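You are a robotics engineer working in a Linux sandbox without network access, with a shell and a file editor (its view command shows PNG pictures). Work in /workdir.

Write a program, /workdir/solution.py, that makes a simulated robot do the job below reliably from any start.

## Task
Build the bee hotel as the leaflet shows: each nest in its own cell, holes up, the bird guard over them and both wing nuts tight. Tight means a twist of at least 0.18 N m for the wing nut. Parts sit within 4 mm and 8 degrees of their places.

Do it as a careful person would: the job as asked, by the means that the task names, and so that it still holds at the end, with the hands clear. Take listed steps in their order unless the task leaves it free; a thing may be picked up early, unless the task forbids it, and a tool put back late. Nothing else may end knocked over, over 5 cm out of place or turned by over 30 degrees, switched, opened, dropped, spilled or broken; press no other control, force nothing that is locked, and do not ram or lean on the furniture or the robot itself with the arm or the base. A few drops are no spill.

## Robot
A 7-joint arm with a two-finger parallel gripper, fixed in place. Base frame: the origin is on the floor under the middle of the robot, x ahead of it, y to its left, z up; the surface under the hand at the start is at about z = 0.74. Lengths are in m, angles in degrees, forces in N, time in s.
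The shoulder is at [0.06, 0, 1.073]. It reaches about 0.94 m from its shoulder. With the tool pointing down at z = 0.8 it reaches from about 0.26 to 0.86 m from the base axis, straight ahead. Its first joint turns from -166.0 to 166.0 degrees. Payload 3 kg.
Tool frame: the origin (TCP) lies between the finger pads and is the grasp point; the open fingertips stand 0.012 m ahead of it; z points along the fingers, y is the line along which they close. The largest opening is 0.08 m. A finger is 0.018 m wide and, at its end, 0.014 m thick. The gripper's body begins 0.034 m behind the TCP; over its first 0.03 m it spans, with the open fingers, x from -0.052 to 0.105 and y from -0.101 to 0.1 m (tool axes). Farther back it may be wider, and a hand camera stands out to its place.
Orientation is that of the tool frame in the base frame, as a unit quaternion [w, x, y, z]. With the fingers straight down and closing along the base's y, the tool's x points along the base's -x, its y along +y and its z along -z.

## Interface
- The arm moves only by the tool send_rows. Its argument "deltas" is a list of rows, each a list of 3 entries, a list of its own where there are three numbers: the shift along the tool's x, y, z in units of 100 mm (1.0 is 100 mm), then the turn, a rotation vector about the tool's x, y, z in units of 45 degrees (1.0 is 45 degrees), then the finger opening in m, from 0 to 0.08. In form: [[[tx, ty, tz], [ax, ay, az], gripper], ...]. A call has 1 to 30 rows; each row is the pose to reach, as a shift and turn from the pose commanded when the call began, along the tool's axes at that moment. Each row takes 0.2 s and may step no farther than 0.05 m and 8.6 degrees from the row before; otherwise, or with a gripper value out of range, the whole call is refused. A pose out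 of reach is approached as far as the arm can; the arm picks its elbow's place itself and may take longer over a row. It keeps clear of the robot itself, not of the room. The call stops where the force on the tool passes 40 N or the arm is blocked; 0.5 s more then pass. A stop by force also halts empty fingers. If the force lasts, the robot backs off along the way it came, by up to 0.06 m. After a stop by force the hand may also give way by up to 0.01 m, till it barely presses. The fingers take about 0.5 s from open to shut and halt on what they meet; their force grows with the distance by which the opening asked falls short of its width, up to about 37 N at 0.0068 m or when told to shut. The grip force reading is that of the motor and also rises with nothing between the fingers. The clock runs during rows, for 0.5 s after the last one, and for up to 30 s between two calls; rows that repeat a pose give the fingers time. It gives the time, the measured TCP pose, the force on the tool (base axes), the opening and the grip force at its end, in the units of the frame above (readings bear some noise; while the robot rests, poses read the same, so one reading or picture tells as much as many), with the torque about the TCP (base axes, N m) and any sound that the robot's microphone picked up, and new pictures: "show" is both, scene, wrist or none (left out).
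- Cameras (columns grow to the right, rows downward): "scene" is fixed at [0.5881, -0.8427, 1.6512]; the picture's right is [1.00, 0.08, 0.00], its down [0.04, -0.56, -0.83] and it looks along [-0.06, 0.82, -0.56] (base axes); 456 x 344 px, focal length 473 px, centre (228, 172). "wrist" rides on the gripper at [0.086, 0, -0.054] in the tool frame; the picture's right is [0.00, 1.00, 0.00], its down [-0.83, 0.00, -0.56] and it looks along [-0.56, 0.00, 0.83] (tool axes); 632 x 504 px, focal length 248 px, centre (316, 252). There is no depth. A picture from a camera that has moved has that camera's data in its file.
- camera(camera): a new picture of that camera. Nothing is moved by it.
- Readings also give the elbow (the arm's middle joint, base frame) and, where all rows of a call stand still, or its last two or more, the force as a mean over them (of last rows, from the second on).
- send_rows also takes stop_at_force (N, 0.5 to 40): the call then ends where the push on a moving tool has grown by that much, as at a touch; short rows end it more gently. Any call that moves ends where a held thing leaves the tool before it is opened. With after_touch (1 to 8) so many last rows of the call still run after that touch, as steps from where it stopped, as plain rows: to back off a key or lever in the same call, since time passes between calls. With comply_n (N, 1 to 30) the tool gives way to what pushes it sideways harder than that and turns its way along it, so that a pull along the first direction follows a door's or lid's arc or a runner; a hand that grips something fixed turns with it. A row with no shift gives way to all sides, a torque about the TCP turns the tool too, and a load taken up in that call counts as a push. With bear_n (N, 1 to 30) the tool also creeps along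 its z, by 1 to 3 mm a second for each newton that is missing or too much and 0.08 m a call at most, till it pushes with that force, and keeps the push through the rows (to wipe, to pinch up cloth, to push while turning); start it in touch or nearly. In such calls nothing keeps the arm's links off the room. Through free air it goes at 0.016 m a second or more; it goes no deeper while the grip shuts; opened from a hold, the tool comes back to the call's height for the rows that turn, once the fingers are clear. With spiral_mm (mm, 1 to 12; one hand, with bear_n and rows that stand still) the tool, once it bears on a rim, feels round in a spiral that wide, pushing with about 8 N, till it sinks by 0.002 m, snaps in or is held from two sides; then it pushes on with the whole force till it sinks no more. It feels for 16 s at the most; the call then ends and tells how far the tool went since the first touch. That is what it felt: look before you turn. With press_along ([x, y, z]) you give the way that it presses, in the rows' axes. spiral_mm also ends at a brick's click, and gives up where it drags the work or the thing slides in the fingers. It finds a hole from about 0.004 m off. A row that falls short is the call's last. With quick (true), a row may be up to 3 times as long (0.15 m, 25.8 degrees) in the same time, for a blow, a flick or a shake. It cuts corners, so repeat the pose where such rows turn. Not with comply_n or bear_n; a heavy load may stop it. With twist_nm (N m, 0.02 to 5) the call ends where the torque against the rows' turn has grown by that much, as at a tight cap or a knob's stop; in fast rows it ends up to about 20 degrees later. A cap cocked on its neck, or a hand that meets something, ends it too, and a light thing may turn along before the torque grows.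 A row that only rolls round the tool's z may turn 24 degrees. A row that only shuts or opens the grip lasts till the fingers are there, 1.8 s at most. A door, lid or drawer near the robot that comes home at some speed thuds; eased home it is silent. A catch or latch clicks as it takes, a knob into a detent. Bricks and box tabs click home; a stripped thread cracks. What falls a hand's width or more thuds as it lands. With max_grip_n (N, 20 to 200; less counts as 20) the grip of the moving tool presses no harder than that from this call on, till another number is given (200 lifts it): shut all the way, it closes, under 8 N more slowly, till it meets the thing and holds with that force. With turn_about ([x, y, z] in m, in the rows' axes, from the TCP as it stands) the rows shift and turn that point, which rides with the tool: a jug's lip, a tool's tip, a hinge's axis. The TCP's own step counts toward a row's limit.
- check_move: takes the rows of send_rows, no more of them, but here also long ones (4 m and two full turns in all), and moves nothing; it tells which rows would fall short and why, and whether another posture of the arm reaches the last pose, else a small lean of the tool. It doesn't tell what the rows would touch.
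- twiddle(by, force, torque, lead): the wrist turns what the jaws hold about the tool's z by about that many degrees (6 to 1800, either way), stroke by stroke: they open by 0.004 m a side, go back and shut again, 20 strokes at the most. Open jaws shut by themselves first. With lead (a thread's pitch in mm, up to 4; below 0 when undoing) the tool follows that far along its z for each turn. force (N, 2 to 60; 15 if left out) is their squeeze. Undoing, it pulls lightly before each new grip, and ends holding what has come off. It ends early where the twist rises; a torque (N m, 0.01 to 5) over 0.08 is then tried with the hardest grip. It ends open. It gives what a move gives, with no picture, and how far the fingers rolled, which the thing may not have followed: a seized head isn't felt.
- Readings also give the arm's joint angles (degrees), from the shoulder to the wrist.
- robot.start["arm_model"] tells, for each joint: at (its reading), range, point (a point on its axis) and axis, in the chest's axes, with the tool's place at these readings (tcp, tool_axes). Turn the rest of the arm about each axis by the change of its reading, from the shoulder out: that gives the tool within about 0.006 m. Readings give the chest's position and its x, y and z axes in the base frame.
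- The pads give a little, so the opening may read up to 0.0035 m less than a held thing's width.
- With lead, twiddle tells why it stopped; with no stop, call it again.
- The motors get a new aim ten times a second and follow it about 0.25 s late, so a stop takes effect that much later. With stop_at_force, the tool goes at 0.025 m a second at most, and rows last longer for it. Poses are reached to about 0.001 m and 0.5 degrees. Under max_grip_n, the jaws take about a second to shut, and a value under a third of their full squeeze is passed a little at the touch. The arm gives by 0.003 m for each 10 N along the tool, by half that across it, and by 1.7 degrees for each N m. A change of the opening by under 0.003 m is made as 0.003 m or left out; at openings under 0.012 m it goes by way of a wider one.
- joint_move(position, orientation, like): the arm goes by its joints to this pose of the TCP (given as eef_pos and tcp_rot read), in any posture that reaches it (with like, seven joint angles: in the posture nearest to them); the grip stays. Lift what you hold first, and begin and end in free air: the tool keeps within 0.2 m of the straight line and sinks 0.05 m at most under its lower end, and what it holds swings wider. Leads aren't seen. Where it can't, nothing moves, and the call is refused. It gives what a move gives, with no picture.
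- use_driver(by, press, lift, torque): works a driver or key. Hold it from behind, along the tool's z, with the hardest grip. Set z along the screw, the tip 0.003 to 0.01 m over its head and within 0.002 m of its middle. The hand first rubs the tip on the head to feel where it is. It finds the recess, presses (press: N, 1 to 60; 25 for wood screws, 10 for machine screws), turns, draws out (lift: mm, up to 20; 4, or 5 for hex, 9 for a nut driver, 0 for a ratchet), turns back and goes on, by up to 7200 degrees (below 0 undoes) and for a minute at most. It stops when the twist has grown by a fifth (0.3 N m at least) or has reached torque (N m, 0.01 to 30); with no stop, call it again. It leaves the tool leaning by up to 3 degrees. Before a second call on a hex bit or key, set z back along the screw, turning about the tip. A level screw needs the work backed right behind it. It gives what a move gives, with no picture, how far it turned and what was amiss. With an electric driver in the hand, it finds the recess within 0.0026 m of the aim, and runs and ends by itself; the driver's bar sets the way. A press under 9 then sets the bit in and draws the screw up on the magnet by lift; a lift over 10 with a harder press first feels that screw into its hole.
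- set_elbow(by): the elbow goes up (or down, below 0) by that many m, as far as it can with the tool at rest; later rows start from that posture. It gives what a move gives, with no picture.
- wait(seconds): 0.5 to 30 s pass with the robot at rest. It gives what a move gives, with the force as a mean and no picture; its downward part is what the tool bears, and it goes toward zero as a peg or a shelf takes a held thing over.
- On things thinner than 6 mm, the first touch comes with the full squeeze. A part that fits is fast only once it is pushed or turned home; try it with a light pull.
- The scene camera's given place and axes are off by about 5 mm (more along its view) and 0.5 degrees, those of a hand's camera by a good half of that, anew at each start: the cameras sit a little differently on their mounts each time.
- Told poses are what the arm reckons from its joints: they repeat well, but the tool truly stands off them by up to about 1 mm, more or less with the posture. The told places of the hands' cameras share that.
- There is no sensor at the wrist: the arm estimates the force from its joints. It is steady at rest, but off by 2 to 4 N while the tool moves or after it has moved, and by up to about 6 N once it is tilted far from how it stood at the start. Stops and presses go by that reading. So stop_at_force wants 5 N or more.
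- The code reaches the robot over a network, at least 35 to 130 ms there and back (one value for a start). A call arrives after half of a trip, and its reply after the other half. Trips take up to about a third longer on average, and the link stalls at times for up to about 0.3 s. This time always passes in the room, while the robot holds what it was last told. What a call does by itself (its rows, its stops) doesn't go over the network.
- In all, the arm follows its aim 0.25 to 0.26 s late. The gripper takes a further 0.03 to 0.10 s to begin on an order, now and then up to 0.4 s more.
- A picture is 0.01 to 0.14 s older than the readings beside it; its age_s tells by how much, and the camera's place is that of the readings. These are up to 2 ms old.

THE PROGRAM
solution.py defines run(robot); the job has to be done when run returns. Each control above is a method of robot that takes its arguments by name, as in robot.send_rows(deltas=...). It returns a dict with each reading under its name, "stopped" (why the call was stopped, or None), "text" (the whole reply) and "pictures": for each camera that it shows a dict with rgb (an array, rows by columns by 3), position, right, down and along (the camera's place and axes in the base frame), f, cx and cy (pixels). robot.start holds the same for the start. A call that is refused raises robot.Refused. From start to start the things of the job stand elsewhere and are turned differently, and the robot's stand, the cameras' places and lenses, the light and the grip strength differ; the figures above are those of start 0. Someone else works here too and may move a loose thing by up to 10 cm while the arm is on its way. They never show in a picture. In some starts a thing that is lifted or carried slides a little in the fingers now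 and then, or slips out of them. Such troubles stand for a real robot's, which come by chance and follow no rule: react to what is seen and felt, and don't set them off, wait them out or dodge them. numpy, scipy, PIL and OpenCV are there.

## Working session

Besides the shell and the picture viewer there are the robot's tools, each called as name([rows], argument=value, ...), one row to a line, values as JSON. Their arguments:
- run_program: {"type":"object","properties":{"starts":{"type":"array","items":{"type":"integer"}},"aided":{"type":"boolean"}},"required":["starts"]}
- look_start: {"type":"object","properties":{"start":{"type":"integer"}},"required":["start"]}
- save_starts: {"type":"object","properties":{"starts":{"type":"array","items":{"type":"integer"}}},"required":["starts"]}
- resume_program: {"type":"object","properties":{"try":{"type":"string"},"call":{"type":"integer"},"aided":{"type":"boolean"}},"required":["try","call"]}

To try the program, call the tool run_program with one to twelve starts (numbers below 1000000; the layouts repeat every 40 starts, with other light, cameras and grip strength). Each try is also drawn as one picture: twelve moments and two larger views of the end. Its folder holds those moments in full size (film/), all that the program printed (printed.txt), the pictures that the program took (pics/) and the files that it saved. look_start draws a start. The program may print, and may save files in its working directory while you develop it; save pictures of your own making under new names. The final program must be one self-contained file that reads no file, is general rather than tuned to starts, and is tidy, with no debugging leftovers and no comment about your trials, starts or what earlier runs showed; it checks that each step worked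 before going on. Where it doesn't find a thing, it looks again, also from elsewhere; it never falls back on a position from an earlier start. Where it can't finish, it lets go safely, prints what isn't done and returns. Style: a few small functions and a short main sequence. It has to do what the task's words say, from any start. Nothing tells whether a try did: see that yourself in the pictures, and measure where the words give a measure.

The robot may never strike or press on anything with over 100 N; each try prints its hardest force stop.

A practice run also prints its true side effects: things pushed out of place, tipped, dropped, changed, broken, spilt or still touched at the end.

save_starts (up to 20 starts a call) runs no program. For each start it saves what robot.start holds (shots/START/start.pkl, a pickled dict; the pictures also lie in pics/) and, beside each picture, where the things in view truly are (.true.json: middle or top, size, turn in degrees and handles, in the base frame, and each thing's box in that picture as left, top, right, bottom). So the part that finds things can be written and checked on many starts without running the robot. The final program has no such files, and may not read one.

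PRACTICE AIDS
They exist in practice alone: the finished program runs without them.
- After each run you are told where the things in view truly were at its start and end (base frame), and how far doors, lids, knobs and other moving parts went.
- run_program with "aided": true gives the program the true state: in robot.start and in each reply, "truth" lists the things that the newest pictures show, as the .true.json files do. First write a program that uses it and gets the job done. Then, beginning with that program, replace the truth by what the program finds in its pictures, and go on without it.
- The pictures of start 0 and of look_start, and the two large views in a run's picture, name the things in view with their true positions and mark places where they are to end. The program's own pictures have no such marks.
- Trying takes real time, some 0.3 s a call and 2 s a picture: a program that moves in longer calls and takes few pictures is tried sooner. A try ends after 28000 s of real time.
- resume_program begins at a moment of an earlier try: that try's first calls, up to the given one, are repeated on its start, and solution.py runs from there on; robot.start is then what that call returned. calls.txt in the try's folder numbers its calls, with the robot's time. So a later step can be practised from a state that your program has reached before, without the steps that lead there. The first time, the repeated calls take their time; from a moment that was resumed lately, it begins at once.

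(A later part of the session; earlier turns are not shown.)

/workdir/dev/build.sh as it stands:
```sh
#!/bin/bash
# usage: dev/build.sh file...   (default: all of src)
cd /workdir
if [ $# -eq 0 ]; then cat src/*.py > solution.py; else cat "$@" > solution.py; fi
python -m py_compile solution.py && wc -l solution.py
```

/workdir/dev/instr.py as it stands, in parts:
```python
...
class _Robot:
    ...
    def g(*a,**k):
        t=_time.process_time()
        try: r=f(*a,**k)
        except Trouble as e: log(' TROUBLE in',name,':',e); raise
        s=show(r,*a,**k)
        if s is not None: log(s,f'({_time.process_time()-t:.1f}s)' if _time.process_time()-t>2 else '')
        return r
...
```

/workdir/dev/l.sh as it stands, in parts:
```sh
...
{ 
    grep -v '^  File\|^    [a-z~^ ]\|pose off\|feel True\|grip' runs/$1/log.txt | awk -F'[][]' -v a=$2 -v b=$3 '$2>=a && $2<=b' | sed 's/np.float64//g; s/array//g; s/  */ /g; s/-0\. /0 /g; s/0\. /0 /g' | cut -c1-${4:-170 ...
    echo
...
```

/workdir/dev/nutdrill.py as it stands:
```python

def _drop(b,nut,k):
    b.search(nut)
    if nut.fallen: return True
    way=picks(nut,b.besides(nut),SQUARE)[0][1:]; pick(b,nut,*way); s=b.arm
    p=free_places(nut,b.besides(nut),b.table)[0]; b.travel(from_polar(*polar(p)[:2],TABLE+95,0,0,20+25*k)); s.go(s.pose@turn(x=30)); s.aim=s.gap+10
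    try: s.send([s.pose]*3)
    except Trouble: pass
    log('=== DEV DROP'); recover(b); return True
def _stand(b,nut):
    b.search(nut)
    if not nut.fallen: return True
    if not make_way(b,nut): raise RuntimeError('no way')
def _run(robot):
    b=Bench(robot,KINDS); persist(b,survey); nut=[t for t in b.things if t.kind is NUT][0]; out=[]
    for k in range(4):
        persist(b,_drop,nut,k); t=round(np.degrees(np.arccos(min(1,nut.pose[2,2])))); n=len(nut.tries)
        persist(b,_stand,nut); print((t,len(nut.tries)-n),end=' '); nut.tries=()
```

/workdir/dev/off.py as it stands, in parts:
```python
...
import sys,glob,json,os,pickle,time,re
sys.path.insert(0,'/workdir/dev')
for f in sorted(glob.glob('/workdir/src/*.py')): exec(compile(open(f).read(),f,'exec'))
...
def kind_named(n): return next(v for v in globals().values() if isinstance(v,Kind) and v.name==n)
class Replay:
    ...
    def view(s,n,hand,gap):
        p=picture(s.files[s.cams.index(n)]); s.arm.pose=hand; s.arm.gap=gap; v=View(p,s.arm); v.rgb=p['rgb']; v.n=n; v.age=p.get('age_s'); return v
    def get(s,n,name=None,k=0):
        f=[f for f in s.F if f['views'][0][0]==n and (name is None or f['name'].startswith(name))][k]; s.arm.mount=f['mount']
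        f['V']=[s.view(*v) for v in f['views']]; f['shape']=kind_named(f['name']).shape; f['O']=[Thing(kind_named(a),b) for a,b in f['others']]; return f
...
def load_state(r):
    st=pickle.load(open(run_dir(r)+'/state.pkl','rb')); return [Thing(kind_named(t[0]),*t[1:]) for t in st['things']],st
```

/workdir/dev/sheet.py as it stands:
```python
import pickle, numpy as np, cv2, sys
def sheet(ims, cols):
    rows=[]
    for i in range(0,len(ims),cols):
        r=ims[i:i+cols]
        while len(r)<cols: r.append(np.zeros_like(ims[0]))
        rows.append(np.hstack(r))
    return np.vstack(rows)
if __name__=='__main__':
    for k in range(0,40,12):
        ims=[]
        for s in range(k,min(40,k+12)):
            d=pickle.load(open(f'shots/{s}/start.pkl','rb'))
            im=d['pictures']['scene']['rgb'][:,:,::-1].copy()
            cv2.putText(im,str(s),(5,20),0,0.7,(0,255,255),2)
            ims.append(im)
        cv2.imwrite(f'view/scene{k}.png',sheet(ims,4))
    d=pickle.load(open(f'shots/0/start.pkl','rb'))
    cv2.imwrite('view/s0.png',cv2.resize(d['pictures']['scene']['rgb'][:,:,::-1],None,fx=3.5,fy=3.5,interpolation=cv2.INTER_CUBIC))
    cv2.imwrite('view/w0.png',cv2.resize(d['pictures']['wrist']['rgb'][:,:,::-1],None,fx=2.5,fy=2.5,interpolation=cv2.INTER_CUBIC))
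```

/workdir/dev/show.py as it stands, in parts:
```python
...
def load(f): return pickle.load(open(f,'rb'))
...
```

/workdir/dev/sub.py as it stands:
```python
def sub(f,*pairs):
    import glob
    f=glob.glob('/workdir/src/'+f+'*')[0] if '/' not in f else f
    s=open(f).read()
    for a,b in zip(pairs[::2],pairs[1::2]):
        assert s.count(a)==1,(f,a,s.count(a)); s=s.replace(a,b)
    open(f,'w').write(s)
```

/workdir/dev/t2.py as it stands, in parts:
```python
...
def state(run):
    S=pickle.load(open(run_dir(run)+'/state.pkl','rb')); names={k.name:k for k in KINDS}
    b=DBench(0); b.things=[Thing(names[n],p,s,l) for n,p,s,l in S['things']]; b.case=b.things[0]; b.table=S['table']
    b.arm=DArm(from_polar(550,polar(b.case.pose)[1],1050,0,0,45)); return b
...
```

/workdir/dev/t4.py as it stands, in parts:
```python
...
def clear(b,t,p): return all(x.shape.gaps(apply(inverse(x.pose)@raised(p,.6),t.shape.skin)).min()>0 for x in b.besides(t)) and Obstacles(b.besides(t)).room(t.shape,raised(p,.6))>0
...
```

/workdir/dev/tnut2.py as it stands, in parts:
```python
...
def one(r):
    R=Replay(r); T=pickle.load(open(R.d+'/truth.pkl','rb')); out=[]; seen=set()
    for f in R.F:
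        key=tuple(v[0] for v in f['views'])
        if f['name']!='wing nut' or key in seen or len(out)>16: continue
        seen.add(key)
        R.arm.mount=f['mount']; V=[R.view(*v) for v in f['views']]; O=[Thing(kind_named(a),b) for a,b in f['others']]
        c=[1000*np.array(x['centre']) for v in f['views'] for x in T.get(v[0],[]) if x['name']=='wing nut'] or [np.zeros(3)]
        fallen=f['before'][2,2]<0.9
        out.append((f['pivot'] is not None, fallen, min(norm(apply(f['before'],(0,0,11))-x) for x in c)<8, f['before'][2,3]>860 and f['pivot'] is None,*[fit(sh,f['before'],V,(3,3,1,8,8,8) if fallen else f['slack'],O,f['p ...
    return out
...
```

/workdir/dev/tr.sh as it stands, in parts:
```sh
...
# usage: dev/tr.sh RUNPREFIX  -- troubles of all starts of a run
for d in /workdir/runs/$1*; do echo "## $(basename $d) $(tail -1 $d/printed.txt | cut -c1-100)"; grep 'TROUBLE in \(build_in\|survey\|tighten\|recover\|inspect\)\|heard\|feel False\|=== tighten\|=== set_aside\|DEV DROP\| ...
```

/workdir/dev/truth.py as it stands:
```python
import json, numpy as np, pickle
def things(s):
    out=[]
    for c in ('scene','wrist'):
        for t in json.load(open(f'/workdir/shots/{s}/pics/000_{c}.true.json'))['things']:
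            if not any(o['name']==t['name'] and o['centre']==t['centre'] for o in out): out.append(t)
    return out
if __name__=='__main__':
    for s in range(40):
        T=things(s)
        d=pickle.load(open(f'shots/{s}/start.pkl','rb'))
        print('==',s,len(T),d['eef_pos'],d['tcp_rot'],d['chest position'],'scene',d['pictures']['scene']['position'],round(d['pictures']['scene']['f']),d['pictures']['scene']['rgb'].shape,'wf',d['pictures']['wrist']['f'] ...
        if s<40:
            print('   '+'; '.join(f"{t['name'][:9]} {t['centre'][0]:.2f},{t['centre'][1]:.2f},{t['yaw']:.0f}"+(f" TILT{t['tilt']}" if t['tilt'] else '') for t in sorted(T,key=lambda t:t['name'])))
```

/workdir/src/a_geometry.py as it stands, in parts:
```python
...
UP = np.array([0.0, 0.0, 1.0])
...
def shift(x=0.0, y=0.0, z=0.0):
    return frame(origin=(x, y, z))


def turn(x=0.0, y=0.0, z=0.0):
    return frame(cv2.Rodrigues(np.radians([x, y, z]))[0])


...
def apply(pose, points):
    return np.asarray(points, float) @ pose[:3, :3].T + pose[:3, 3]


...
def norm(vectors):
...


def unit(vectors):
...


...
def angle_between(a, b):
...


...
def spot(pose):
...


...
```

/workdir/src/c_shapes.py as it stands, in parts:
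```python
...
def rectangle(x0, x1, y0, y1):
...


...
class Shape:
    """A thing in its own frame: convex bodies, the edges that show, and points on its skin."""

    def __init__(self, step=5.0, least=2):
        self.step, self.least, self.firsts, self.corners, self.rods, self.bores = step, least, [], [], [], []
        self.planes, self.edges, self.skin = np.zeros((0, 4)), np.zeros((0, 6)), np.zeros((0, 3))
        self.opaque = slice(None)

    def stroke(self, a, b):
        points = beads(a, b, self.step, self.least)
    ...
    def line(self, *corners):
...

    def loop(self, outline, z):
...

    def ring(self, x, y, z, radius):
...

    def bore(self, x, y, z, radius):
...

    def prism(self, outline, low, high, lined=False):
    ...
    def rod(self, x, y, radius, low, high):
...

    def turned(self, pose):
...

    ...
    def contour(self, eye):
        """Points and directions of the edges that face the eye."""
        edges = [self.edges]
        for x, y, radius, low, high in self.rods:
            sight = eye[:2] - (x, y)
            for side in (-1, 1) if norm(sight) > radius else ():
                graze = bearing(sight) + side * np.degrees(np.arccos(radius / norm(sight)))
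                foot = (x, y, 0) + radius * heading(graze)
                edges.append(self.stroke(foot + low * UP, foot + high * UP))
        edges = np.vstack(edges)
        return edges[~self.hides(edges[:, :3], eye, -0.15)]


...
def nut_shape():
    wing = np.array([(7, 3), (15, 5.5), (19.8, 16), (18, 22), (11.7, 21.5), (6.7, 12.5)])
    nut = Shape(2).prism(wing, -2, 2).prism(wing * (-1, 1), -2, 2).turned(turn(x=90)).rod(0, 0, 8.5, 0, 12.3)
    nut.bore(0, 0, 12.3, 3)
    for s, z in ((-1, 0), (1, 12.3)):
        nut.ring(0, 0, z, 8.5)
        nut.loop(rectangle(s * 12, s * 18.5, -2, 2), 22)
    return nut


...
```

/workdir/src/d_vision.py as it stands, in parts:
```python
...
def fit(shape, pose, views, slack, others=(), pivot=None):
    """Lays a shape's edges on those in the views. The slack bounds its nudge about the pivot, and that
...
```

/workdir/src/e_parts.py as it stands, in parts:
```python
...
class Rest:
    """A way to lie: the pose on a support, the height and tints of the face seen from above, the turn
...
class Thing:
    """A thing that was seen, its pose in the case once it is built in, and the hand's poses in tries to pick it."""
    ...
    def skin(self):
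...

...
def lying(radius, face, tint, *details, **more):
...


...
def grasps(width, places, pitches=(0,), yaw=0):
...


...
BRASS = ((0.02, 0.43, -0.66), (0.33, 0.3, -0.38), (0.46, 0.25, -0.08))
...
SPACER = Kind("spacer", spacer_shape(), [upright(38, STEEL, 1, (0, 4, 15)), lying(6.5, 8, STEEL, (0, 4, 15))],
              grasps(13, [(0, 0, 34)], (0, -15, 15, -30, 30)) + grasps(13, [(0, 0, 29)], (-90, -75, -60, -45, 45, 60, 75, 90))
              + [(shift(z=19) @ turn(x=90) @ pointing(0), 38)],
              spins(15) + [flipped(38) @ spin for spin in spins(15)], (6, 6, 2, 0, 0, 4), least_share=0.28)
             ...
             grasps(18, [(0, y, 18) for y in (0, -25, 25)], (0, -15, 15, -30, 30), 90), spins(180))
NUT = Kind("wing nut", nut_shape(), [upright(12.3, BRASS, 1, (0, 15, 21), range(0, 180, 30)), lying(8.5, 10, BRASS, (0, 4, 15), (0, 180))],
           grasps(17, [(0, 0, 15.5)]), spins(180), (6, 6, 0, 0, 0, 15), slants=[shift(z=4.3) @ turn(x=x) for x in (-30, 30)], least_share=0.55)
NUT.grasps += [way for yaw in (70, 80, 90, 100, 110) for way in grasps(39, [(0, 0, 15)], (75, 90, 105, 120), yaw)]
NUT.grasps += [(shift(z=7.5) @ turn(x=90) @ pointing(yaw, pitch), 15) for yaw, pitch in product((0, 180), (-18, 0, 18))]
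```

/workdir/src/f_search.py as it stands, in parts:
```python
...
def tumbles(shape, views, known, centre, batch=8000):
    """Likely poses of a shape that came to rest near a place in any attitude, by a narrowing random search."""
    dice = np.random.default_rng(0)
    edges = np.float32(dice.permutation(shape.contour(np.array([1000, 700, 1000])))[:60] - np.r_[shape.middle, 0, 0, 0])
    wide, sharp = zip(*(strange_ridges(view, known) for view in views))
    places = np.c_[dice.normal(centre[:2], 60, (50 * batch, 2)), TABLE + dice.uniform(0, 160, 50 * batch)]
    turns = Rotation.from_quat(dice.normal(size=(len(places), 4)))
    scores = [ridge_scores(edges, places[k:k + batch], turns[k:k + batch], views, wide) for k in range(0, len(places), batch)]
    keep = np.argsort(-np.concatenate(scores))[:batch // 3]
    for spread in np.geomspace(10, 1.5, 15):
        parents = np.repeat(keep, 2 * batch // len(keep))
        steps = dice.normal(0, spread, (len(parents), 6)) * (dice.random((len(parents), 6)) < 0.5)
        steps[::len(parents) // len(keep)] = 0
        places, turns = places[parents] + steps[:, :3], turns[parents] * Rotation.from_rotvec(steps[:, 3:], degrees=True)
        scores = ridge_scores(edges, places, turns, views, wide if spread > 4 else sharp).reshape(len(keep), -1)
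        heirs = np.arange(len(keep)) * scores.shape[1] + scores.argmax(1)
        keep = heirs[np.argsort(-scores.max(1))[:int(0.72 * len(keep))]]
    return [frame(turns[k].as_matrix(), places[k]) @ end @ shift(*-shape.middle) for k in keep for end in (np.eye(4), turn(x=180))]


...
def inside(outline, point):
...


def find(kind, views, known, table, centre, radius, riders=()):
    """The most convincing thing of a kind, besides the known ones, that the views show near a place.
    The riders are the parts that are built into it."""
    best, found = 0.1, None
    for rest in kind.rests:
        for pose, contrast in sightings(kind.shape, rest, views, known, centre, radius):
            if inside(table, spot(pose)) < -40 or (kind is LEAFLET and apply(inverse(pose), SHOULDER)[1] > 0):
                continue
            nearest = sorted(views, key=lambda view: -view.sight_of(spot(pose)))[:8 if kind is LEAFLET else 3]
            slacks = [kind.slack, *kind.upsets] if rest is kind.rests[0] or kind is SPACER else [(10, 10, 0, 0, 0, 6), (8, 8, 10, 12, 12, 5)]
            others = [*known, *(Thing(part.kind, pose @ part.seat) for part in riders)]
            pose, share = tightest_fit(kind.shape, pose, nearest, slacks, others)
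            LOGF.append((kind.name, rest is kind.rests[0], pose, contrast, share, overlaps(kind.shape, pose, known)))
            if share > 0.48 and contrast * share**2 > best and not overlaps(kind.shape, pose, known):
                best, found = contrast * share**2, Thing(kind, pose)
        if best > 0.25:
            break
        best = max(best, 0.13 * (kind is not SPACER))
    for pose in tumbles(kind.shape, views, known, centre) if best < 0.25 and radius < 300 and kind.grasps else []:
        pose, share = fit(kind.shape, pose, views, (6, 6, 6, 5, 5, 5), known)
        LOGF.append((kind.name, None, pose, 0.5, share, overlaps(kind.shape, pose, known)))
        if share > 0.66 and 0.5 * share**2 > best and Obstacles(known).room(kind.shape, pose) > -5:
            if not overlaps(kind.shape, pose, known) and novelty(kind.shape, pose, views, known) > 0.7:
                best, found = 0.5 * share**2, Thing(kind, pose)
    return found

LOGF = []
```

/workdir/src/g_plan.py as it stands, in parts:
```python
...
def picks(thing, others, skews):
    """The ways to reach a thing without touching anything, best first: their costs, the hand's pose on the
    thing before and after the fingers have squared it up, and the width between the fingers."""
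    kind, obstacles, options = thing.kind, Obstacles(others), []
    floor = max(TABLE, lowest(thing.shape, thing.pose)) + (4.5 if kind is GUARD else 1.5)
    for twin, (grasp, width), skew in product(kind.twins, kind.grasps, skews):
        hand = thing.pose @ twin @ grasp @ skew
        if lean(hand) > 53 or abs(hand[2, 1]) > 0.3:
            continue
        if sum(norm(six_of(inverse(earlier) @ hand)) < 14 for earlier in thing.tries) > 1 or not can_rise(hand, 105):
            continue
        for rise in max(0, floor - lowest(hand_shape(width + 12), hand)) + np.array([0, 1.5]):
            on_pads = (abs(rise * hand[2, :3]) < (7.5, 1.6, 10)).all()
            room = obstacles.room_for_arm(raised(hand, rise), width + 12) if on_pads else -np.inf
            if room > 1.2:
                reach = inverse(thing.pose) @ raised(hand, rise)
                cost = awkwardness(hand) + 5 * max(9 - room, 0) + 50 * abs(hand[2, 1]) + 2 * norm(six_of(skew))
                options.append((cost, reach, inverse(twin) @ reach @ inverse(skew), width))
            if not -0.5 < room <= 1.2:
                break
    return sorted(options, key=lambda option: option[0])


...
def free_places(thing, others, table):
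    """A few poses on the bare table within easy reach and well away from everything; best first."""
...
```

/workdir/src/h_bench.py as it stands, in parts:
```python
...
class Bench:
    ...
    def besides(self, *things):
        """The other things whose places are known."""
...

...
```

run_program(starts=[59,60], aided=true)

```text
start 59: the program ran to its end; ended at 301 s after 153 calls; force stops 0; side effects: hotel nut0 on the floor; picture: runs/038_start59/film.png
truly, at the start (base frame, m): bee hotel case middle [0.407, 0.443, 0.814], turned -119.0 degrees; long divider middle [0.503, 0.191, 0.79], turned -42.0 degrees; short divider middle [0.44, 0.164, 0.79], turned -42.0 degrees; spacer middle [0.548, 0.25, 0.746], turned -113.0 degrees; short divider middle [0.401, 0.121, 0.79], turned -42.0 degrees; spacer middle [0.531, -0.063, 0.759], turned -125.0 degrees; pale nest block middle [0.293, 0.309, 0.785], turned -44.0 degrees; reed bundle middle [0.064, 0.455, 0.785], turned -149.0 degrees; red nest block middle [0.299, 0.741, 0.785], turned -61.0 degrees; grey nest block middle [0.252, 0.555, 0.785], turned -81.0 degrees; brown nest block middle [0.063, 0.584, 0.785], turned -104.0 degrees; reed bundle middle [-0.032, 0.564, 0.785], turned -55.0 degrees; nest log middle [0.141, 0.393, 0.785], turned -2.0 degrees; bird guard middle [0.672, 0.237, 0.748], turned -19.0 degrees; wing nut middle [0.556, 0.058, 0.772], turned -42.0 degrees; wing nut middle [0.517, 0.016, 0.772], turned -42.0 degrees
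truly, at the end (base frame, m): bee hotel case middle [0.407, 0.443, 0.814], turned -119.0 degrees; long divider middle [0.503, 0.19, 0.79], turned -43.0 degrees; short divider middle [0.44, 0.163, 0.79], turned -43.0 degrees; short divider middle [0.401, 0.121, 0.79], turned -43.0 degrees; spacer middle [0.531, -0.063, 0.759], turned -125.0 degrees; pale nest block middle [0.293, 0.309, 0.785], turned -44.0 degrees; reed bundle middle [0.064, 0.455, 0.785], turned -149.0 degrees; red nest block middle [0.299, 0.741, 0.785], turned -61.0 degrees; grey nest block middle [0.252, 0.555, 0.785], turned -81.0 degrees; brown nest block middle [0.063, 0.584, 0.785], turned -104.0 degrees; reed bundle middle [-0.032, 0.564, 0.785], turned -55.0 degrees; nest log middle [0.141, 0.393, 0.785], turned -2.0 degrees; bird guard middle [0.672, 0.237, 0.748], turned -19.0 degrees; wing nut middle [0.516, 0.015, 0.772], turned -43.0 degrees; divider board middle [0.483, 0.124, 0.754], turned -43.0 degrees
(90, 2) RuntimeError: no way

start 60: the program ran to its end; ended at 341 s after 170 calls; force stops 0; side effects: none; picture: runs/038_start60/film.png
truly, at the start (base frame, m): bee hotel case middle [0.567, 0.143, 0.814], turned -89.0 degrees; long divider middle [0.524, -0.096, 0.79], turned -85.0 degrees; short divider middle [0.46, -0.073, 0.79], turned -85.0 degrees; spacer middle [0.405, -0.305, 0.759], turned -120.0 degrees; short divider middle [0.402, -0.078, 0.79], turned -85.0 degrees; spacer middle [0.566, -0.263, 0.759], turned -58.0 degrees; pale nest block middle [0.346, 0.504, 0.785], turned -145.0 degrees; reed bundle middle [0.369, 0.628, 0.785], turned -165.0 degrees; red nest block middle [0.377, 0.188, 0.785], turned 119.0 degrees; grey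 nest block middle [0.579, 0.575, 0.785], turned -70.0 degrees; brown nest block middle [0.571, 0.432, 0.785], turned 169.0 degrees; reed bundle middle [0.462, 0.539, 0.785], turned -76.0 degrees; nest log middle [0.443, 0.371, 0.785], turned -130.0 degrees; bird guard middle [0.716, -0.217, 0.748], turned -71.0 degrees; wing nut middle [0.474, -0.229, 0.772], turned -85.0 degrees; wing nut middle [0.416, -0.234, 0.772], turned -85.0 degrees
truly, at the end (base frame, m): bee hotel case middle [0.567, 0.143, 0.814], turned -89.0 degrees; long divider middle [0.524, -0.096, 0.79], turned -85.0 degrees; short divider middle [0.46, -0.073, 0.79], turned -85.0 degrees; short divider middle [0.402, -0.078, 0.79], turned -85.0 degrees; pale nest block middle [0.346, 0.504, 0.785], turned -145.0 degrees; reed bundle middle [0.369, 0.628, 0.785], turned -165.0 degrees; red nest block middle [0.377, 0.188, 0.785], turned 119.0 degrees; grey nest block middle [0.579, 0.575, 0.785], turned -70.0 degrees; brown nest block middle [0.571, 0.432, 0.785], turned 169.0 degrees; reed bundle middle [0.462, 0.539, 0.785], turned -76.0 degrees; nest log middle [0.443, 0.371, 0.785], turned -130.0 degrees; bird guard middle [0.716, -0.217, 0.748], turned -71.0 degrees
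RuntimeError: dev: gave up on wing nut
```

```bash
cd /workdir && for r in runs/038*; do echo "## $r"; sed -n '/surveyed/,$p' $r/log.txt | grep "nut\|grip\|TROUBLE in [a-z_]* : [^d]\|DROP\|lined\|heard" | grep -v "NONE\|feel True\|in build_in" | sed 's/CALL.*heard/heard/; s/wing nut//; s/  */ /g; s/np.float64//g; s/array//' | cut -c1-120 | awk '{k=$0; sub(/^\[[0-9]*\]/,"",k); if(k!=p) print; p=k}' | head -75; done
```

```text
## runs/038_start59
[28] fit 0.86 [-0.27 0.18 -0.71 -0. 0. 0.07] [28]
[31] fit 0.87 [ 0.59 -0.49 -0.62 -0. 0. -0.76] [31]
[31] fit 0.81 [-0.11 0.19 -0.08 -0. 0. 0.35] [31, 28]
[34] grip 0 gap 15.8 f 33.8 
[40] === DEV DROP
[41] grip 0 gap 0.0 f 26.6 
[42] grip 8.0 gap 7.9 f 0.0 
[45] TRUE off [ 35.76 -93.73 -83.1 ] at [0.73, -0.185, 0.748] tilt 90
[49] fit 0.02 [ 0.44 1.57 0. -0.49 0.07 2.79] [45, 47, 49]
[49] fit 0.87 [ 0.45 -0.35 -1.83 0. -0. -0.12] [45, 47, 49]
[49] find (([ 729., -185., 747.]), (-0.0)) [(0.38, 0.5, 0.87), (0.38, 0.5, 0.87), (0.38, 0.5, 0.87)]
[49] plan [696.2 -15.76 755.13 -0.63 2.24 114.92] g [-1.81 8.31 14.94] w 39 goal [670.02 -8.47 744.3 ] up 0.9 
[51] fit 0.81 [ 0.3 0.45 -0. 0.27 1.85 -1.35] [51]
[54] fit 0.84 [ 0.09 0.82 -0. -0.87 3.52 1.44] [54]
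[54] fit 0.61 [-0.04 -0.24 0. 0.44 0.76 -0.23] [54, 51]
[56] TROUBLE in set_aside : the fingers met something at the 
[57] grip 58.8 gap 59.0 f 0.0 
[65] fit 0.76 [-0.02 -1.01 0. 0.32 -1.12 -0.15] [61, 63, 65]
[65] plan [696.49 -15.74 755.42 1.62 -2.2 114.57] g [-2.62 8.41 14.91] w 39 goal [580.03 -8.54 744.3 ] up 0.9 
[67] fit 0.79 [ 0.23 1.09 -0. 0.01 0.22 0.01] [67]
[70] fit 0.86 [-0.28 -0.38 -0. -0.54 1.02 0.21] [70]
[70] fit 0.78 [ 0.08 0.24 -0. -0.11 -0.6 0.05] [70, 67]
[74] grip 0 gap 36.7 f 33.5 
[79] TRUE held err(tool) [ 0.58 -0.96 -3.62] tilt 30 believed 29.8
[79] fit hand 0.73 [-0.97 -0.37 -1.91 0.09 -0.08 0.07] [79]
[79] fit hand 0.73 [-0.9 -0.33 -2.04 0.24 0.25 0.24] [79]
[81] TRUE held err(tool) [ 1.4 0.33 -1.58] tilt 31 believed 30.2
[81] fit hand 0.80 [ 0.14 -0.04 -0.11 0.01 0.07 -0.01] [81]
[82] lined up rise 11 [582.33 -8.31 772.16 57.03 24.2 -78.06] in case [349.92 492.43 4.3 26.3 -17.94 -66.96] 
[84] grip 22.7 gap 22.9 f 0.0 
[87] TRUE off [ 1.64 -10.28 -2.83] at [0.636, -0.091, 0.751] tilt 0
[91] fit 0.51 [-4.61 6.05 0. -2.4 -2.03 -6.52] [87, 89, 91]
[91] fit 0.92 [-0.58 0.26 0.13 -0. 0. 0.06] [87, 89, 91]
[91] find (([636., -91., 751.]), (1.0)) [(0.29, 0.4, 0.85), (0.29, 0.4, 0.85), (0.19, 0.4, 0.69)]
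[91] === set_aside True fallen False (2.8s)
[93] fit 0.86 [ 0.04 0.02 -0.87 0. -0. -0.34] [93]
[96] fit 0.87 [ 0.7 -0.4 -0.89 0. 0. 0.07] [96]
[96] fit 0.86 [-0.43 0.13 0.41 -0. 0. -0.43] [96, 93]
[99] grip 0 gap 15.8 f 33.9 
[104] heard: thud
[104] === DEV DROP
[105] heard: thud
[105] grip 0 gap 0.0 f 26.6 
[106] grip 8.0 gap 7.9 f 0.1 
[109] TRUE off [-179.13 105.87 -59.1 ] at [0.516, 0.015, 0.772] tilt 0
[113] fit 0.02 [ 1.63 -2.28 -0. 0.34 -0.39 -0.56] [109, 111, 113]
[113] fit 0.91 [ 0.5 -0.13 -0.32 0. -0. -0.31] [109, 111, 113]
[113] find None [(0.15, 0.5, 0.55), (0.12, 0.5, 0.48), (0.09, 0.5, 0.42)]
[113] reviewed [693.77 -89.07 835. ] lost [''] (9.2s)
[116] TRUE off [-179.13 105.87 -59.1 ] at [0.516, 0.015, 0.772] tilt 0
[120] fit 0.02 [ 0.48 0.15 -0. -0.21 -0.35 0.44] [116, 118, 120]
[120] fit 0.90 [-0.16 -0.22 0.08 -0. 0. 0.05] [116, 118, 120]
[120] find None [(0.18, 0.5, 0.6), (0.12, 0.5, 0.49), (0.12, 0.5, 0.48)]
[120] reviewed [695.13 -90.87 831.1 ] lost [''] (9.1s)
[122] TRUE off [-179.13 105.87 -59.1 ] at [0.516, 0.015, 0.772] tilt 0
[136] find None [(0.09, 0.3, 0.56), (0.08, 0.3, 0.52), (0.08, 0.3, 0.5)]
[139] TRUE off [-179.13 105.87 -59.1 ] at [0.516, 0.015, 0.772] tilt 0
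[153] find (([779., 519., 751.]), (0.1)) [(0.16, 0.35, 0.68), (0.12, 0.23, 0.72), (0.12, 0.22, 0.72)]
[153] === set_aside False fallen True 
 persist(b,_stand,nut); print((t,len(nut.tries)-n),end=' '); nut.tries=()
 if not make_way(b,nut): raise RuntimeError('no way')
## runs/038_start60
[27] fit 0.84 [-0.08 0.58 -0.48 -0. -0. 0.05] [27]
[30] fit 0.87 [ 0.54 -0.07 -0.45 -0. 0. 0.79] [30]
[30] fit 0.86 [-0.42 0.06 0.33 -0. -0. -0.39] [30, 27]
[33] grip 0 gap 15.9 f 34.9 
[38] === DEV DROP
[39] grip 0 gap 0.0 f 27.3 
[40] grip 8.0 gap 8.1 f 0.1 
[43] TRUE off [ 15.54 40.64 -83.1 ] at [0.535, -0.406, 0.748] tilt 123
[47] fit 0.19 [ 1.15 1.47 0. 4.93 -1.14 -5.8 ] [43, 45, 47]
[47] find None [(0.21, 0.5, 0.64), (0.16, 0.5, 0.57), (0.16, 0.5, 0.57)]
[47] reviewed [ 520.38 -444.58 835. ] lost [''] (8.0s)
[50] TRUE off [ 15.54 40.64 -83.1 ] at [0.535, -0.406, 0.748] tilt 123
[54] fit 0.17 [ 0.82 0.87 0. 3.29 -1.3 4.3 ] [50, 52, 54]
[54] find None [(0.2, 0.5, 0.64), (0.18, 0.5, 0.61), (0.18, 0.5, 0.6)]
[54] reviewed [ 519.46 -446.64 831.1 ] lost [''] (8.1s)
[56] TRUE off [ 15.54 40.64 -83.1 ] at [0.535, -0.406, 0.748] tilt 123
[70] find None [(0.08, 0.4, 0.44), (0.08, 0.29, 0.52), (0.08, 0.28, 0.53)]
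[79] TRUE off [ 15.54 40.64 -83.1 ] at [0.535, -0.406, 0.748] tilt 123
[87] find None [(0.12, 0.28, 0.65), (0.11, 0.28, 0.63), (0.09, 0.26, 0.58)]
[90] TRUE off [ 15.54 40.64 -83.1 ] at [0.535, -0.406, 0.748] tilt 123
[104] find None [(0.11, 0.38, 0.53), (0.1, 0.38, 0.5), (0.09, 0.28, 0.55)]
[105] grip 88.10000000000001 gap 80.1 f 0.1 
[113] reviewed [ 229.2 601.77 1046.03] lost [''] 
[116] TRUE off [ 15.54 40.64 -83.1 ] at [0.535, -0.406, 0.748] tilt 123
[120] fit 0.16 [ 0.18 0.75 0. 2.56 3.54 -7.96] [116, 118, 120]
[120] find None [(0.19, 0.5, 0.62), (0.19, 0.5, 0.62), (0.19, 0.5, 0.62)]
[120] reviewed [ 519.46 -446.64 831.1 ] lost [''] (9.8s)
[122] TRUE off [ 15.54 40.64 -83.1 ] at [0.535, -0.406, 0.748] tilt 123
[136] find None [(0.1, 0.29, 0.59), (0.1, 0.29, 0.58), (0.09, 0.39, 0.47)]
[145] TRUE off [ 15.54 40.64 -83.1 ] at [0.535, -0.406, 0.748] tilt 123
[153] find None [(0.08, 0.26, 0.58), (0.08, 0.25, 0.56), (0.08, 0.18, 0.66)]
[156] TRUE off [ 15.54 40.64 -83.1 ] at [0.535, -0.406, 0.748] tilt 123
[170] find None [(0.12, 0.39, 0.55), (0.11, 0.39, 0.53), (0.1, 0.38, 0.52)]
<run_path>.Trouble: the is nowhere to be seen
 persist(b,_stand,nut); print((t,len(nut.tries)-n),end=' '); nut.tries=()
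 b.search(nut)
RuntimeError: dev: gave up on 
```

```bash
cd /workdir && cat > dev/tnut3.py <<'EOF'
import sys; sys.path.insert(0,'/workdir/dev')
import off; from off import *
off.tumbles=lambda *a:[]
def variant(thick,outl,top):
    nut=Shape(2); W=np.array([(7,3),(15,5.5),(19.8,16),(18,22),(11.7,21.5),(6.7,12.5)])
    for s in (-1,1):
        nut.prism(W*(s,1),-thick,thick,lined=outl==1)
        if outl==2:
            for z in (-thick,thick): nut.line(*[(s*x,y,z) for x,y in W[:3]])
    nut.turned(turn(x=90)).rod(0,0,8.5,0,12.3)
    nut.ring(0,0,0,8.5); nut.ring(0,0,12.3,8.5); nut.bore(0,0,12.3,3)
    if top:
        for s in (-1,1): nut.loop(rectangle(s*12,s*18.5,-thick,thick),22)
    return nut
SH=[NUT.shape,variant(2,2,1),variant(1.8,1,0)]
NUT.rests=NUT.rests[:2]+[Rest(shift(z=13.8)@turn(x=123),9,BRASS,180,(0,4,15),(0,180))]
def one(r):
    R=Replay(r); T=pickle.load(open(R.d+'/truth.pkl','rb')); st=pickle.load(open(R.d+'/state.pkl','rb')); seen=[]; lines=[]
    for f in R.F:
        if len(f['views'])!=3 or f['share']>0.45 or f['name']!='wing nut': continue
        t=Thing(NUT,f['before']); c=[x for v in f['views'] for x in T.get(v[0],[]) if x['name']=='wing nut' and x['tilt']>45]
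        if not c: continue
        x=min(c,key=lambda x:norm(1000*np.array(x['centre'])-t.middle)); m=1000*np.array(x['centre'])
        if any(norm(m-s)<15 for s in seen) or norm((m-t.middle)[:2])>200: continue
        seen.append(m); R.arm.mount=f['mount']; V=[R.view(*v) for v in f['views']]; O=[Thing(kind_named(a),b) for a,b in f['others']]
        row=f"{r[-11:]} {f['views'][0][0]} tilt {x['tilt']}"
        for sh in SH:
            NUT.shape=sh; LOGF.clear(); g=find(NUT,V,O,st['table'],t.middle,200)
            E=[(round(c*s*s,2),round(float(s),2),norm(apply(p,sh.middle)-m)<6) for _,_,p,c,s,o in LOGF if not o]
            row+=f" | {g and (round(norm(g.middle-m)),round(angle_between(g.pose[:3,2],UP)))} T{max([e[:2] for e in E if e[2]],default=0)} F{max([e[:2] for e in E if not e[2]],default=0)}"
        lines.append(row.replace('np.float64',''))
    return lines
from multiprocessing import Pool
with Pool(2) as P:
    for L in P.imap(one,sys.argv[1:]):
        for l in L: print(l,flush=True)
EOF
time python dev/tnut3.py $(ls -d runs/037* runs/038*)
```

```text
037_start57 42 tilt 90 | (3, 92) T((0.18), 0.65) F((0.16), 0.62) | (2, 92) T((0.19), 0.67) F((0.1), 0.49) | (5, 90) T((0.2), 0.7) F((0.07), 0.43)
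037_start57 63 tilt 90 | None T((0.07), 0.46) F((0.07), 0.69) | None T((0.06), 0.42) F((0.05), 0.56) | None T((0.08), 0.49) F((0.05), 0.56)
037_start58 100 tilt 90 | None T((0.1), 0.67) F((0.1), 0.57) | (2, 93) T((0.14), 0.67) F((0.07), 0.46) | (2, 93) T((0.16), 0.71) F((0.06), 0.44)
037_start58 164 tilt 90 | (3, 90) T((0.17), 0.68) F((0.1), 0.53) | (2, 92) T((0.19), 0.71) F((0.06), 0.41) | (2, 92) T((0.2), 0.74) F((0.06), 0.4)
037_start59 43 tilt 90 | (1, 92) T((0.2), 0.78) F((0.1), 0.56) | (1, 91) T((0.2), 0.79) F((0.09), 0.53) | (1, 91) T((0.22), 0.81) F((0.07), 0.49)
037_start60 42 tilt 90 | (1, 90) T((0.16), 0.61) F((0.12), 0.55) | (2, 92) T((0.16), 0.61) F((0.06), 0.37) | (1, 91) T((0.19), 0.67) F((0.08), 0.45)
037_start60 190 tilt 123 | None T((0.07), 0.65) F((0.06), 0.51) | None T((0.08), 0.53) F((0.03), 0.4) | None T((0.1), 0.78) F((0.04), 0.46)
037_start61 44 tilt 90 | (2, 90) T((0.14), 0.71) F((0.08), 0.54) | None T((0.13), 0.68) F((0.04), 0.41) | (2, 90) T((0.13), 0.69) F((0.03), 0.41)
037_start62 42 tilt 90 | None T((0.11), 0.68) F((0.07), 0.57) | None T((0.11), 0.69) F((0.05), 0.51) | None T((0.12), 0.71) F((0.04), 0.49)
037_start62 62 tilt 123 | None T((0.09), 0.74) F((0.05), 0.55) | None T((0.1), 0.76) F((0.04), 0.46) | None T((0.11), 0.81) F((0.04), 0.41)
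037_start62 96 tilt 90 | None T((0.11), 0.7) F((0.08), 0.62) | None T((0.1), 0.69) F((0.04), 0.44) | None T((0.12), 0.73) F((0.04), 0.42)
037_start62 113 tilt 90 | None T((0.1), 0.61) F((0.1), 0.6) | None T((0.09), 0.58) F((0.05), 0.47) | None T((0.12), 0.68) F((0.04), 0.44)
038_start59 45 tilt 90 | (2, 91) T((0.24), 0.79) F((0.12), 0.56) | (2, 91) T((0.21), 0.74) F((0.06), 0.53) | (2, 91) T((0.23), 0.76) F((0.06), 0.42)
038_start60 43 tilt 123 | None T((0.11), 0.81) F((0.05), 0.53) | None T((0.1), 0.76) F((0.04), 0.59) | None T((0.11), 0.8) F((0.04), 0.57)
real	1m11.427s
user	2m11.136s
sys	0m0.338s
```

```bash
cd /workdir && python - <<'EOF'
import sys; sys.path.insert(0,'dev')
from sub import sub
sub('c_', '''    nut = Shape(2).prism(wing, -2, 2).prism(wing * (-1, 1), -2, 2).turned(turn(x=90)).rod(0, 0, 8.5, 0, 12.3)
    nut.bore(0, 0, 12.3, 3)
''','''    nut = Shape(2).prism(wing, -1.8, 1.8, lined=True).prism(wing * (-1, 1), -1.8, 1.8, lined=True).turned(turn(x=90))
    nut.flanks, nut.edges = nut.edges, nut.edges[:0]
    nut.rod(0, 0, 8.5, 0, 12.3).bore(0, 0, 12.3, 3)
''',
'''        self.opaque = slice(None)
''','''        self.flanks, self.opaque = self.edges, slice(None)
''',
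'''        edges = [self.edges]
''','''        edges = [self.edges, self.flanks] if abs(unit(eye)[1]) > 0.6 else [self.edges]
''',
'''convex bodies, the edges that show, and points on its skin."""''','''convex bodies, points on its skin, its edges, and the
    edges of its flanks, which show only from about its y axis."""''')
sub('f_','np.array([1000, 700, 1000])','np.array([1000, 1100, 1000])','0.13 * (kind is not SPACER)','0.13 * (kind not in (SPACER, NUT))')
sub('e_','lying(8.5, 10, BRASS, (0, 4, 15), (0, 180))],','lying(8.5, 10, BRASS, (0, 4, 15), (0, 180)),\n                                     Rest(shift(z=13.8) @ turn(x=123), 9, BRASS, 180, (0, 4, 15), (0, 180))],')
s=open('dev/tnut3.py').read().replace('SH=[NUT.shape,variant(2,2,1),variant(1.8,1,0)]','SH=[NUT.shape]').replace('off.tumbles=lambda *a:[]','')
open('dev/tnut3.py','w').write(s)
EOF
time python dev/tnut3.py $(ls -d runs/037* runs/038*)
cat > dev/tnut4.py <<'EOF'
import sys; sys.path.insert(0,'/workdir/dev')
import off; from off import *
def one(r):
    R=Replay(r); out=[]; seen=set()
    for f in R.F:
        key=tuple(v[0] for v in f['views'])
        if f['name']!='wing nut' or key in seen or f['share']<0.45: continue
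        seen.add(key); R.arm.mount=f['mount']; V=[R.view(*v) for v in f['views']]; O=[Thing(kind_named(a),b) for a,b in f['others']]
        out.append((f['pivot'] is not None,f['before'][2,3]>860 and f['pivot'] is None,f['share'],fit(NUT.shape,f['before'],V,f['slack'],O,f['pivot'])[1]))
    return out
from multiprocessing import Pool
with Pool(2) as P: A=np.array(sum(P.map(one,sys.argv[1:],1),[]),float)
for key in sorted(set(map(tuple,A[:,:2]))):
    B=A[(A[:,:2]==key).all(1)][:,2:]; print(np.int_(key),len(B),*np.percentile(B,[0,10,50],axis=0).T)
EOF
python dev/tnut4.py $(ls -d runs/036* runs/033* runs/032*)
```

```text
037_start57 42 tilt 90 | (2, 90) T((0.32), 0.8) F((0.26), 0.72)
037_start57 63 tilt 90 | (1, 89) T((0.31), 0.78) F((0.22), 0.66)
037_start58 100 tilt 90 | (1, 87) T((0.33), 0.82) F((0.11), 0.46)
037_start58 164 tilt 90 | (2, 93) T((0.36), 0.85) F((0.06), 0.44)
037_start59 43 tilt 90 | (1, 91) T((0.41), 0.9) F((0.05), 0.46)
037_start60 42 tilt 90 | (1, 91) T((0.28), 0.75) F((0.08), 0.45)
037_start60 190 tilt 123 | (2, 123) T((0.34), 0.83) F((0.12), 0.5)
037_start61 44 tilt 90 | (2, 90) T((0.31), 0.78) F((0.03), 0.4)
037_start62 42 tilt 90 | (1, 91) T((0.33), 0.81) F((0.12), 0.48)
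037_start62 62 tilt 123 | (2, 121) T((0.38), 0.87) F((0.12), 0.48)
037_start62 96 tilt 90 | (2, 89) T((0.32), 0.81) F((0.04), 0.42)
037_start62 113 tilt 90 | (1, 90) T((0.31), 0.79) F((0.08), 0.4)
038_start59 45 tilt 90 | (2, 92) T((0.37), 0.86) F((0.09), 0.43)
038_start60 43 tilt 123 | (2, 124) T((0.37), 0.86) F((0.08), 0.4)
[0 0] 150 [0.61 0.82 0.87] [0.61 0.82 0.87]
[0 1] 161 [0.47 0.73 0.84] [0.46 0.71 0.85]
[1 0] 81 [0.46 0.64 0.78] [0.44 0.65 0.79]
real	1m51.144s
user	3m7.008s
sys	0m6.720s
```

```bash
cd /workdir && sed -i 's/TABLE+95/TABLE+75/' dev/nutdrill.py && dev/build.sh src/*.py dev/instr.py dev/nutdrill.py
```

```text
1650 solution.py
```

run_program(starts=[60,62], aided=true)

```text
start 60: the program ran to its end; ended at 388 s after 170 calls; force stops 0; side effects: hotel nut0 on the floor; picture: runs/039_start60/film.png
truly, at the start (base frame, m): bee hotel case middle [0.567, 0.143, 0.814], turned -89.0 degrees; long divider middle [0.524, -0.096, 0.79], turned -85.0 degrees; short divider middle [0.46, -0.073, 0.79], turned -85.0 degrees; spacer middle [0.405, -0.305, 0.759], turned -120.0 degrees; short divider middle [0.402, -0.078, 0.79], turned -85.0 degrees; spacer middle [0.566, -0.263, 0.759], turned -58.0 degrees; pale nest block middle [0.346, 0.504, 0.785], turned -145.0 degrees; reed bundle middle [0.369, 0.628, 0.785], turned -165.0 degrees; red nest block middle [0.377, 0.188, 0.785], turned 119.0 degrees; grey nest block middle [0.579, 0.575, 0.785], turned -70.0 degrees; brown nest block middle [0.571, 0.432, 0.785], turned 169.0 degrees; reed bundle middle [0.462, 0.539, 0.785], turned -76.0 degrees; nest log middle [0.443, 0.371, 0.785], turned -130.0 degrees; bird guard middle [0.716, -0.217, 0.748], turned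 -71.0 degrees; wing nut middle [0.474, -0.229, 0.772], turned -85.0 degrees; wing nut middle [0.416, -0.234, 0.772], turned -85.0 degrees
truly, at the end (base frame, m): bee hotel case middle [0.567, 0.143, 0.814], turned -89.0 degrees; long divider middle [0.524, -0.096, 0.79], turned -85.0 degrees; short divider middle [0.46, -0.073, 0.79], turned -85.0 degrees; short divider middle [0.402, -0.078, 0.79], turned -85.0 degrees; pale nest block middle [0.346, 0.504, 0.785], turned -145.0 degrees; reed bundle middle [0.369, 0.628, 0.785], turned -165.0 degrees; red nest block middle [0.377, 0.188, 0.785], turned 119.0 degrees; grey nest block middle [0.579, 0.575, 0.785], turned -70.0 degrees; brown nest block middle [0.571, 0.432, 0.785], turned 169.0 degrees; reed bundle middle [0.462, 0.539, 0.785], turned -76.0 degrees; nest log middle [0.443, 0.371, 0.785], turned -130.0 degrees; bird guard middle [0.716, -0.217, 0.748], turned -71.0 degrees
RuntimeError: dev: gave up on wing nut

start 62: the program ran to its end; ended at 647 s after 304 calls; force stops 1, the hardest at 40 N; side effects: hotel nut1 on the floor; picture: runs/039_start62/film.png
truly, at the start (base frame, m): bee hotel case middle [0.537, -0.292, 0.814], turned -136.0 degrees; long divider middle [0.302, -0.455, 0.79], turned -137.0 degrees; short divider middle [0.28, -0.39, 0.79], turned -137.0 degrees; spacer middle [0.359, -0.576, 0.762], turned -87.0 degrees; short divider middle [0.24, -0.348, 0.79], turned -137.0 degrees; spacer middle [0.325, -0.284, 0.759], turned -12.0 degrees; pale nest block middle [0.413, -0.174, 0.785], turned 86.0 degrees; reed bundle middle [0.848, -0.12, 0.785], turned 43.0 degrees; red nest block middle [0.451, -0.066, 0.785], turned -102.0 degrees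; grey nest block middle [0.799, 0.014, 0.785], turned -33.0 degrees; brown nest block middle [0.664, -0.168, 0.785], turned -29.0 degrees; reed bundle middle [0.616, -0.094, 0.785], turned 27.0 degrees; nest log middle [0.588, 0.036, 0.785], turned -93.0 degrees; bird guard middle [0.393, -0.558, 0.748], turned 30.0 degrees; wing nut middle [0.166, -0.497, 0.772], turned -137.0 degrees; wing nut middle [0.126, -0.454, 0.772], turned -137.0 degrees
truly, at the end (base frame, m): bee hotel case middle [0.537, -0.292, 0.814], turned -136.0 degrees; long divider middle [0.302, -0.455, 0.79], turned -137.0 degrees; short divider middle [0.28, -0.39, 0.79], turned -137.0 degrees; spacer middle [0.359, -0.576, 0.762], turned -87.0 degrees; short divider middle [0.24, -0.348, 0.79], turned -137.0 degrees; spacer middle [0.325, -0.284, 0.759], turned -12.0 degrees; pale nest block middle [0.413, -0.174, 0.785], turned 86.0 degrees; reed bundle middle [0.848, -0.12, 0.785], turned 43.0 degrees; red nest block middle [0.451, -0.066, 0.785], turned -102.0 degrees; grey nest block middle [0.799, 0.014, 0.785], turned -33.0 degrees; brown nest block middle [0.664, -0.168, 0.785], turned -29.0 degrees; reed bundle middle [0.616, -0.094, 0.785], turned 27.0 degrees; nest log middle [0.588, 0.036, 0.785], turned -93.0 degrees; bird guard middle [0.393, -0.558, 0.748], turned 30.0 degrees; wing nut middle [0.166, -0.497, 0.772], turned -137.0 degrees
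(91, 1) (91, 3) RuntimeError: dev: gave up on wing nut
```

```bash
cd /workdir && for r in runs/039*; do echo "## $r"; sed -n '/surveyed/,$p' $r/log.txt | grep "plan\|grip 0\|TROUBLE in [a-z_]* : [^d]\|DROP\|lined\|heard\|TRUE\|passed\|aside" | grep -v "NONE\|feel True\|in build_in" | sed 's/CALL.*heard/heard/; s/wing nut//; s/  */ /g; s/np.float64//g; s/array//; s/TRUE off.* at/T at/' | cut -c1-130 | awk '{k=$0; sub(/^\[[0-9]*\]/,"",k); if(k!=p) print; p=k}' | head -62; done
```

```text
## runs/039_start60
[33] grip 0 gap 15.9 f 34.9 
[38] heard: thud
[38] === DEV DROP
[39] heard: thud, thud
[39] grip 0 gap 0.0 f 27.3 
## runs/039_start62
[33] grip 0 gap 15.8 f 34.1 
[38] === DEV DROP
[39] grip 0 gap 0.0 f 26.1 
[43] T at [-0.054, -0.624, 0.748] tilt 90
[47] plan [ 632.17 -100.06 755.68 0.22 -3.1 -71.78] g [ 2.82 9.25 14.87] w 39 goal [610.02 -96.52 744.3 ] up 0.9 
[57] grip 0 gap 14.9 f 33.8 
[57] TROUBLE in set_aside : the fingers missed the 
[61] T at [-0.073, -0.626, 0.751] tilt 0
[73] grip 0 gap 15.8 f 34.2 
[78] === DEV DROP
[79] grip 0 gap 0.0 f 26.7 
[83] T at [-0.078, -0.662, 0.748] tilt 90
[87] plan [ 678.09 -102.03 755.83 -1.32 3.06 127.18] g [ 2.7 8.96 14.87] w 39 goal [610.02 -96.52 744.3 ] up 0.9 
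[96] grip 0 gap 21.5 f 34.2 
[96] TROUBLE in set_aside : the fingers missed the 
[105] plan [ 676.59 -102.27 756.94 17.04 5.76 102.72] g [ 3.13 9.54 14.49] w 39 goal [610.02 -96.52 744.3 ] up 0.9 
[114] grip 0 gap 0.0 f 26.4 
[114] TROUBLE in set_aside : the fingers missed the 
[119] T at [-0.059, -0.677, 0.748] tilt 90
[123] plan [ 686.85 -100.23 755.66 16.73 0.58 92.36] g [-3.06 8.46 14.73] w 39 goal [610.02 -96.52 744.3 ] up 0.9 
[132] grip 0 gap 15.2 f 34.3 
[132] TROUBLE in set_aside : the fingers missed the 
[137] T at [-0.043, -0.685, 0.751] tilt 0
[149] grip 0 gap 15.8 f 33.6 
[154] === DEV DROP
[155] grip 0 gap 0.0 f 26.4 
[160] T at [0.017, -0.729, 0.748] tilt 90
[164] plan [726.02 -93.29 756.73 -3.8 -15.95 -19.51] g [ 3.1 9.4 14.77] w 39 goal [670.02 -92.47 744.3 ] up 0.9 
[173] CALL send_rows {} | eef_pos: [0.0172, -0.7259, 0.7571] ; ft_force: [1.2, 0.1, 0.3] ; mean force: [0.69, 2.82, 9.06] ; openin
[173] grip 0 gap 8.6 f 0.1 
[173] TROUBLE in set_aside : the fingers missed the 
[174] heard: thud, thud ; stops so far: 1, the hardest at 40 N
[177] T at [0.166, -0.497, 0.772] tilt 0
```

```bash
cd /workdir && python - <<'EOF'
import sys; sys.path.insert(0,'dev')
from sub import sub
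sub('e_','NUT.grasps += [way for yaw in (70, 80, 90, 100, 110) for way in grasps(39, [(0, 0, 15)], (75, 90, 105, 120), yaw)]','NUT.grasps += grasps(39, [(0, 0, 15)], (75, 90, 105, 120), 90)')
sub('g_','abs(hand[2, 1]) > 0.3:','abs(hand[2, 1]) > (0.15 if kind is NUT else 0.3):')
sub('dev/nutdrill.py'.replace('dev','./dev'),'p=free_places(nut,b.besides(nut),b.table)[0]','p=max(free_places(nut,b.besides(nut),b.table),key=lambda p:inside(b.table,spot(p)))','TABLE+75','TABLE+62','turn(x=30)','turn(x=22)@turn(y=30)')
EOF
dev/build.sh src/*.py dev/instr.py dev/nutdrill.py; cd dev && time python t5.py "[(s,i) for s in range(6) for i in range(4)]" v
```

```text
1650 solution.py
13 of 24 mean picks 1.5
0:0 1s r545 z748 wing ~(r538 l15 s61) wing (r520 l0 s0)
0:1 0s r571 z749 !!the hand can't
0:2 5s r568 z749 wing ~(r566 l21 s-8) wing ~(r520 l15 s90) wing (r520 l0 s0)
0:3 3s r558 z769 wing ~(r568 l4 s146) wing ~(r520 l15 s90) wing (r520 l0 s0)
1:0 4s r574 z764 wing ~(r577 l0 s178) wing ~(r550 l15 s90) wing (r550 l0 s0)
1:1 0s r584 z749 !!the hand can't
1:2 1s r628 z749 wing ~(r643 l20 s189) wing (r550 l0 s0)
1:3 0s r517 z769 !!the hand can't
2:0 1s r532 z748 wing ~(r546 l16 s178) wing (r670 l0 s-0)
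2:1 4s r531 z749 wing ~(r534 l33 s-91) wing ~(r490 l15 s90) wing (r490 l0 s45)
2:2 5s r489 z776 wing ~(r483 l21 s57) wing ~(r670 l15 s90) wing (r670 l0 s-0)
2:3 0s r625 z754 !!the hand can't
3:0 1s r585 z748 !!the hand can't
3:1 4s r579 z764 wing ~(r579 l3 s1) wing ~(r670 l15 s90) wing (r670 l0 s-0)
3:2 0s r547 z749 !!the hand can't
3:3 0s r657 z754 !!the hand can't
4:0 1s r545 z748 !!the hand can't
4:1 0s r542 z749 !!the hand can't
4:2 3s r535 z764 wing ~(r540 l21 s143) wing ~(r550 l15 s90) wing (r550 l0 s0)
4:3 0s r508 z754 !!the hand can't
5:0 3s r553 z748 wing ~(r560 l18 s108) wing ~(r550 l0 s-90) wing (r550 l0 s45)
5:1 0s r547 z749 !!the hand can't
5:2 4s r554 z764 wing ~(r557 l21 s149) wing ~(r550 l15 s90) wing (r550 l0 s0)
5:3 2s r573 z781 wing ~(r575 l4 s-82) wing ~(r550 l15 s90) wing (r550 l0 s0)
real	0m23.008s
user	0m44.804s
sys	0m0.360s
```

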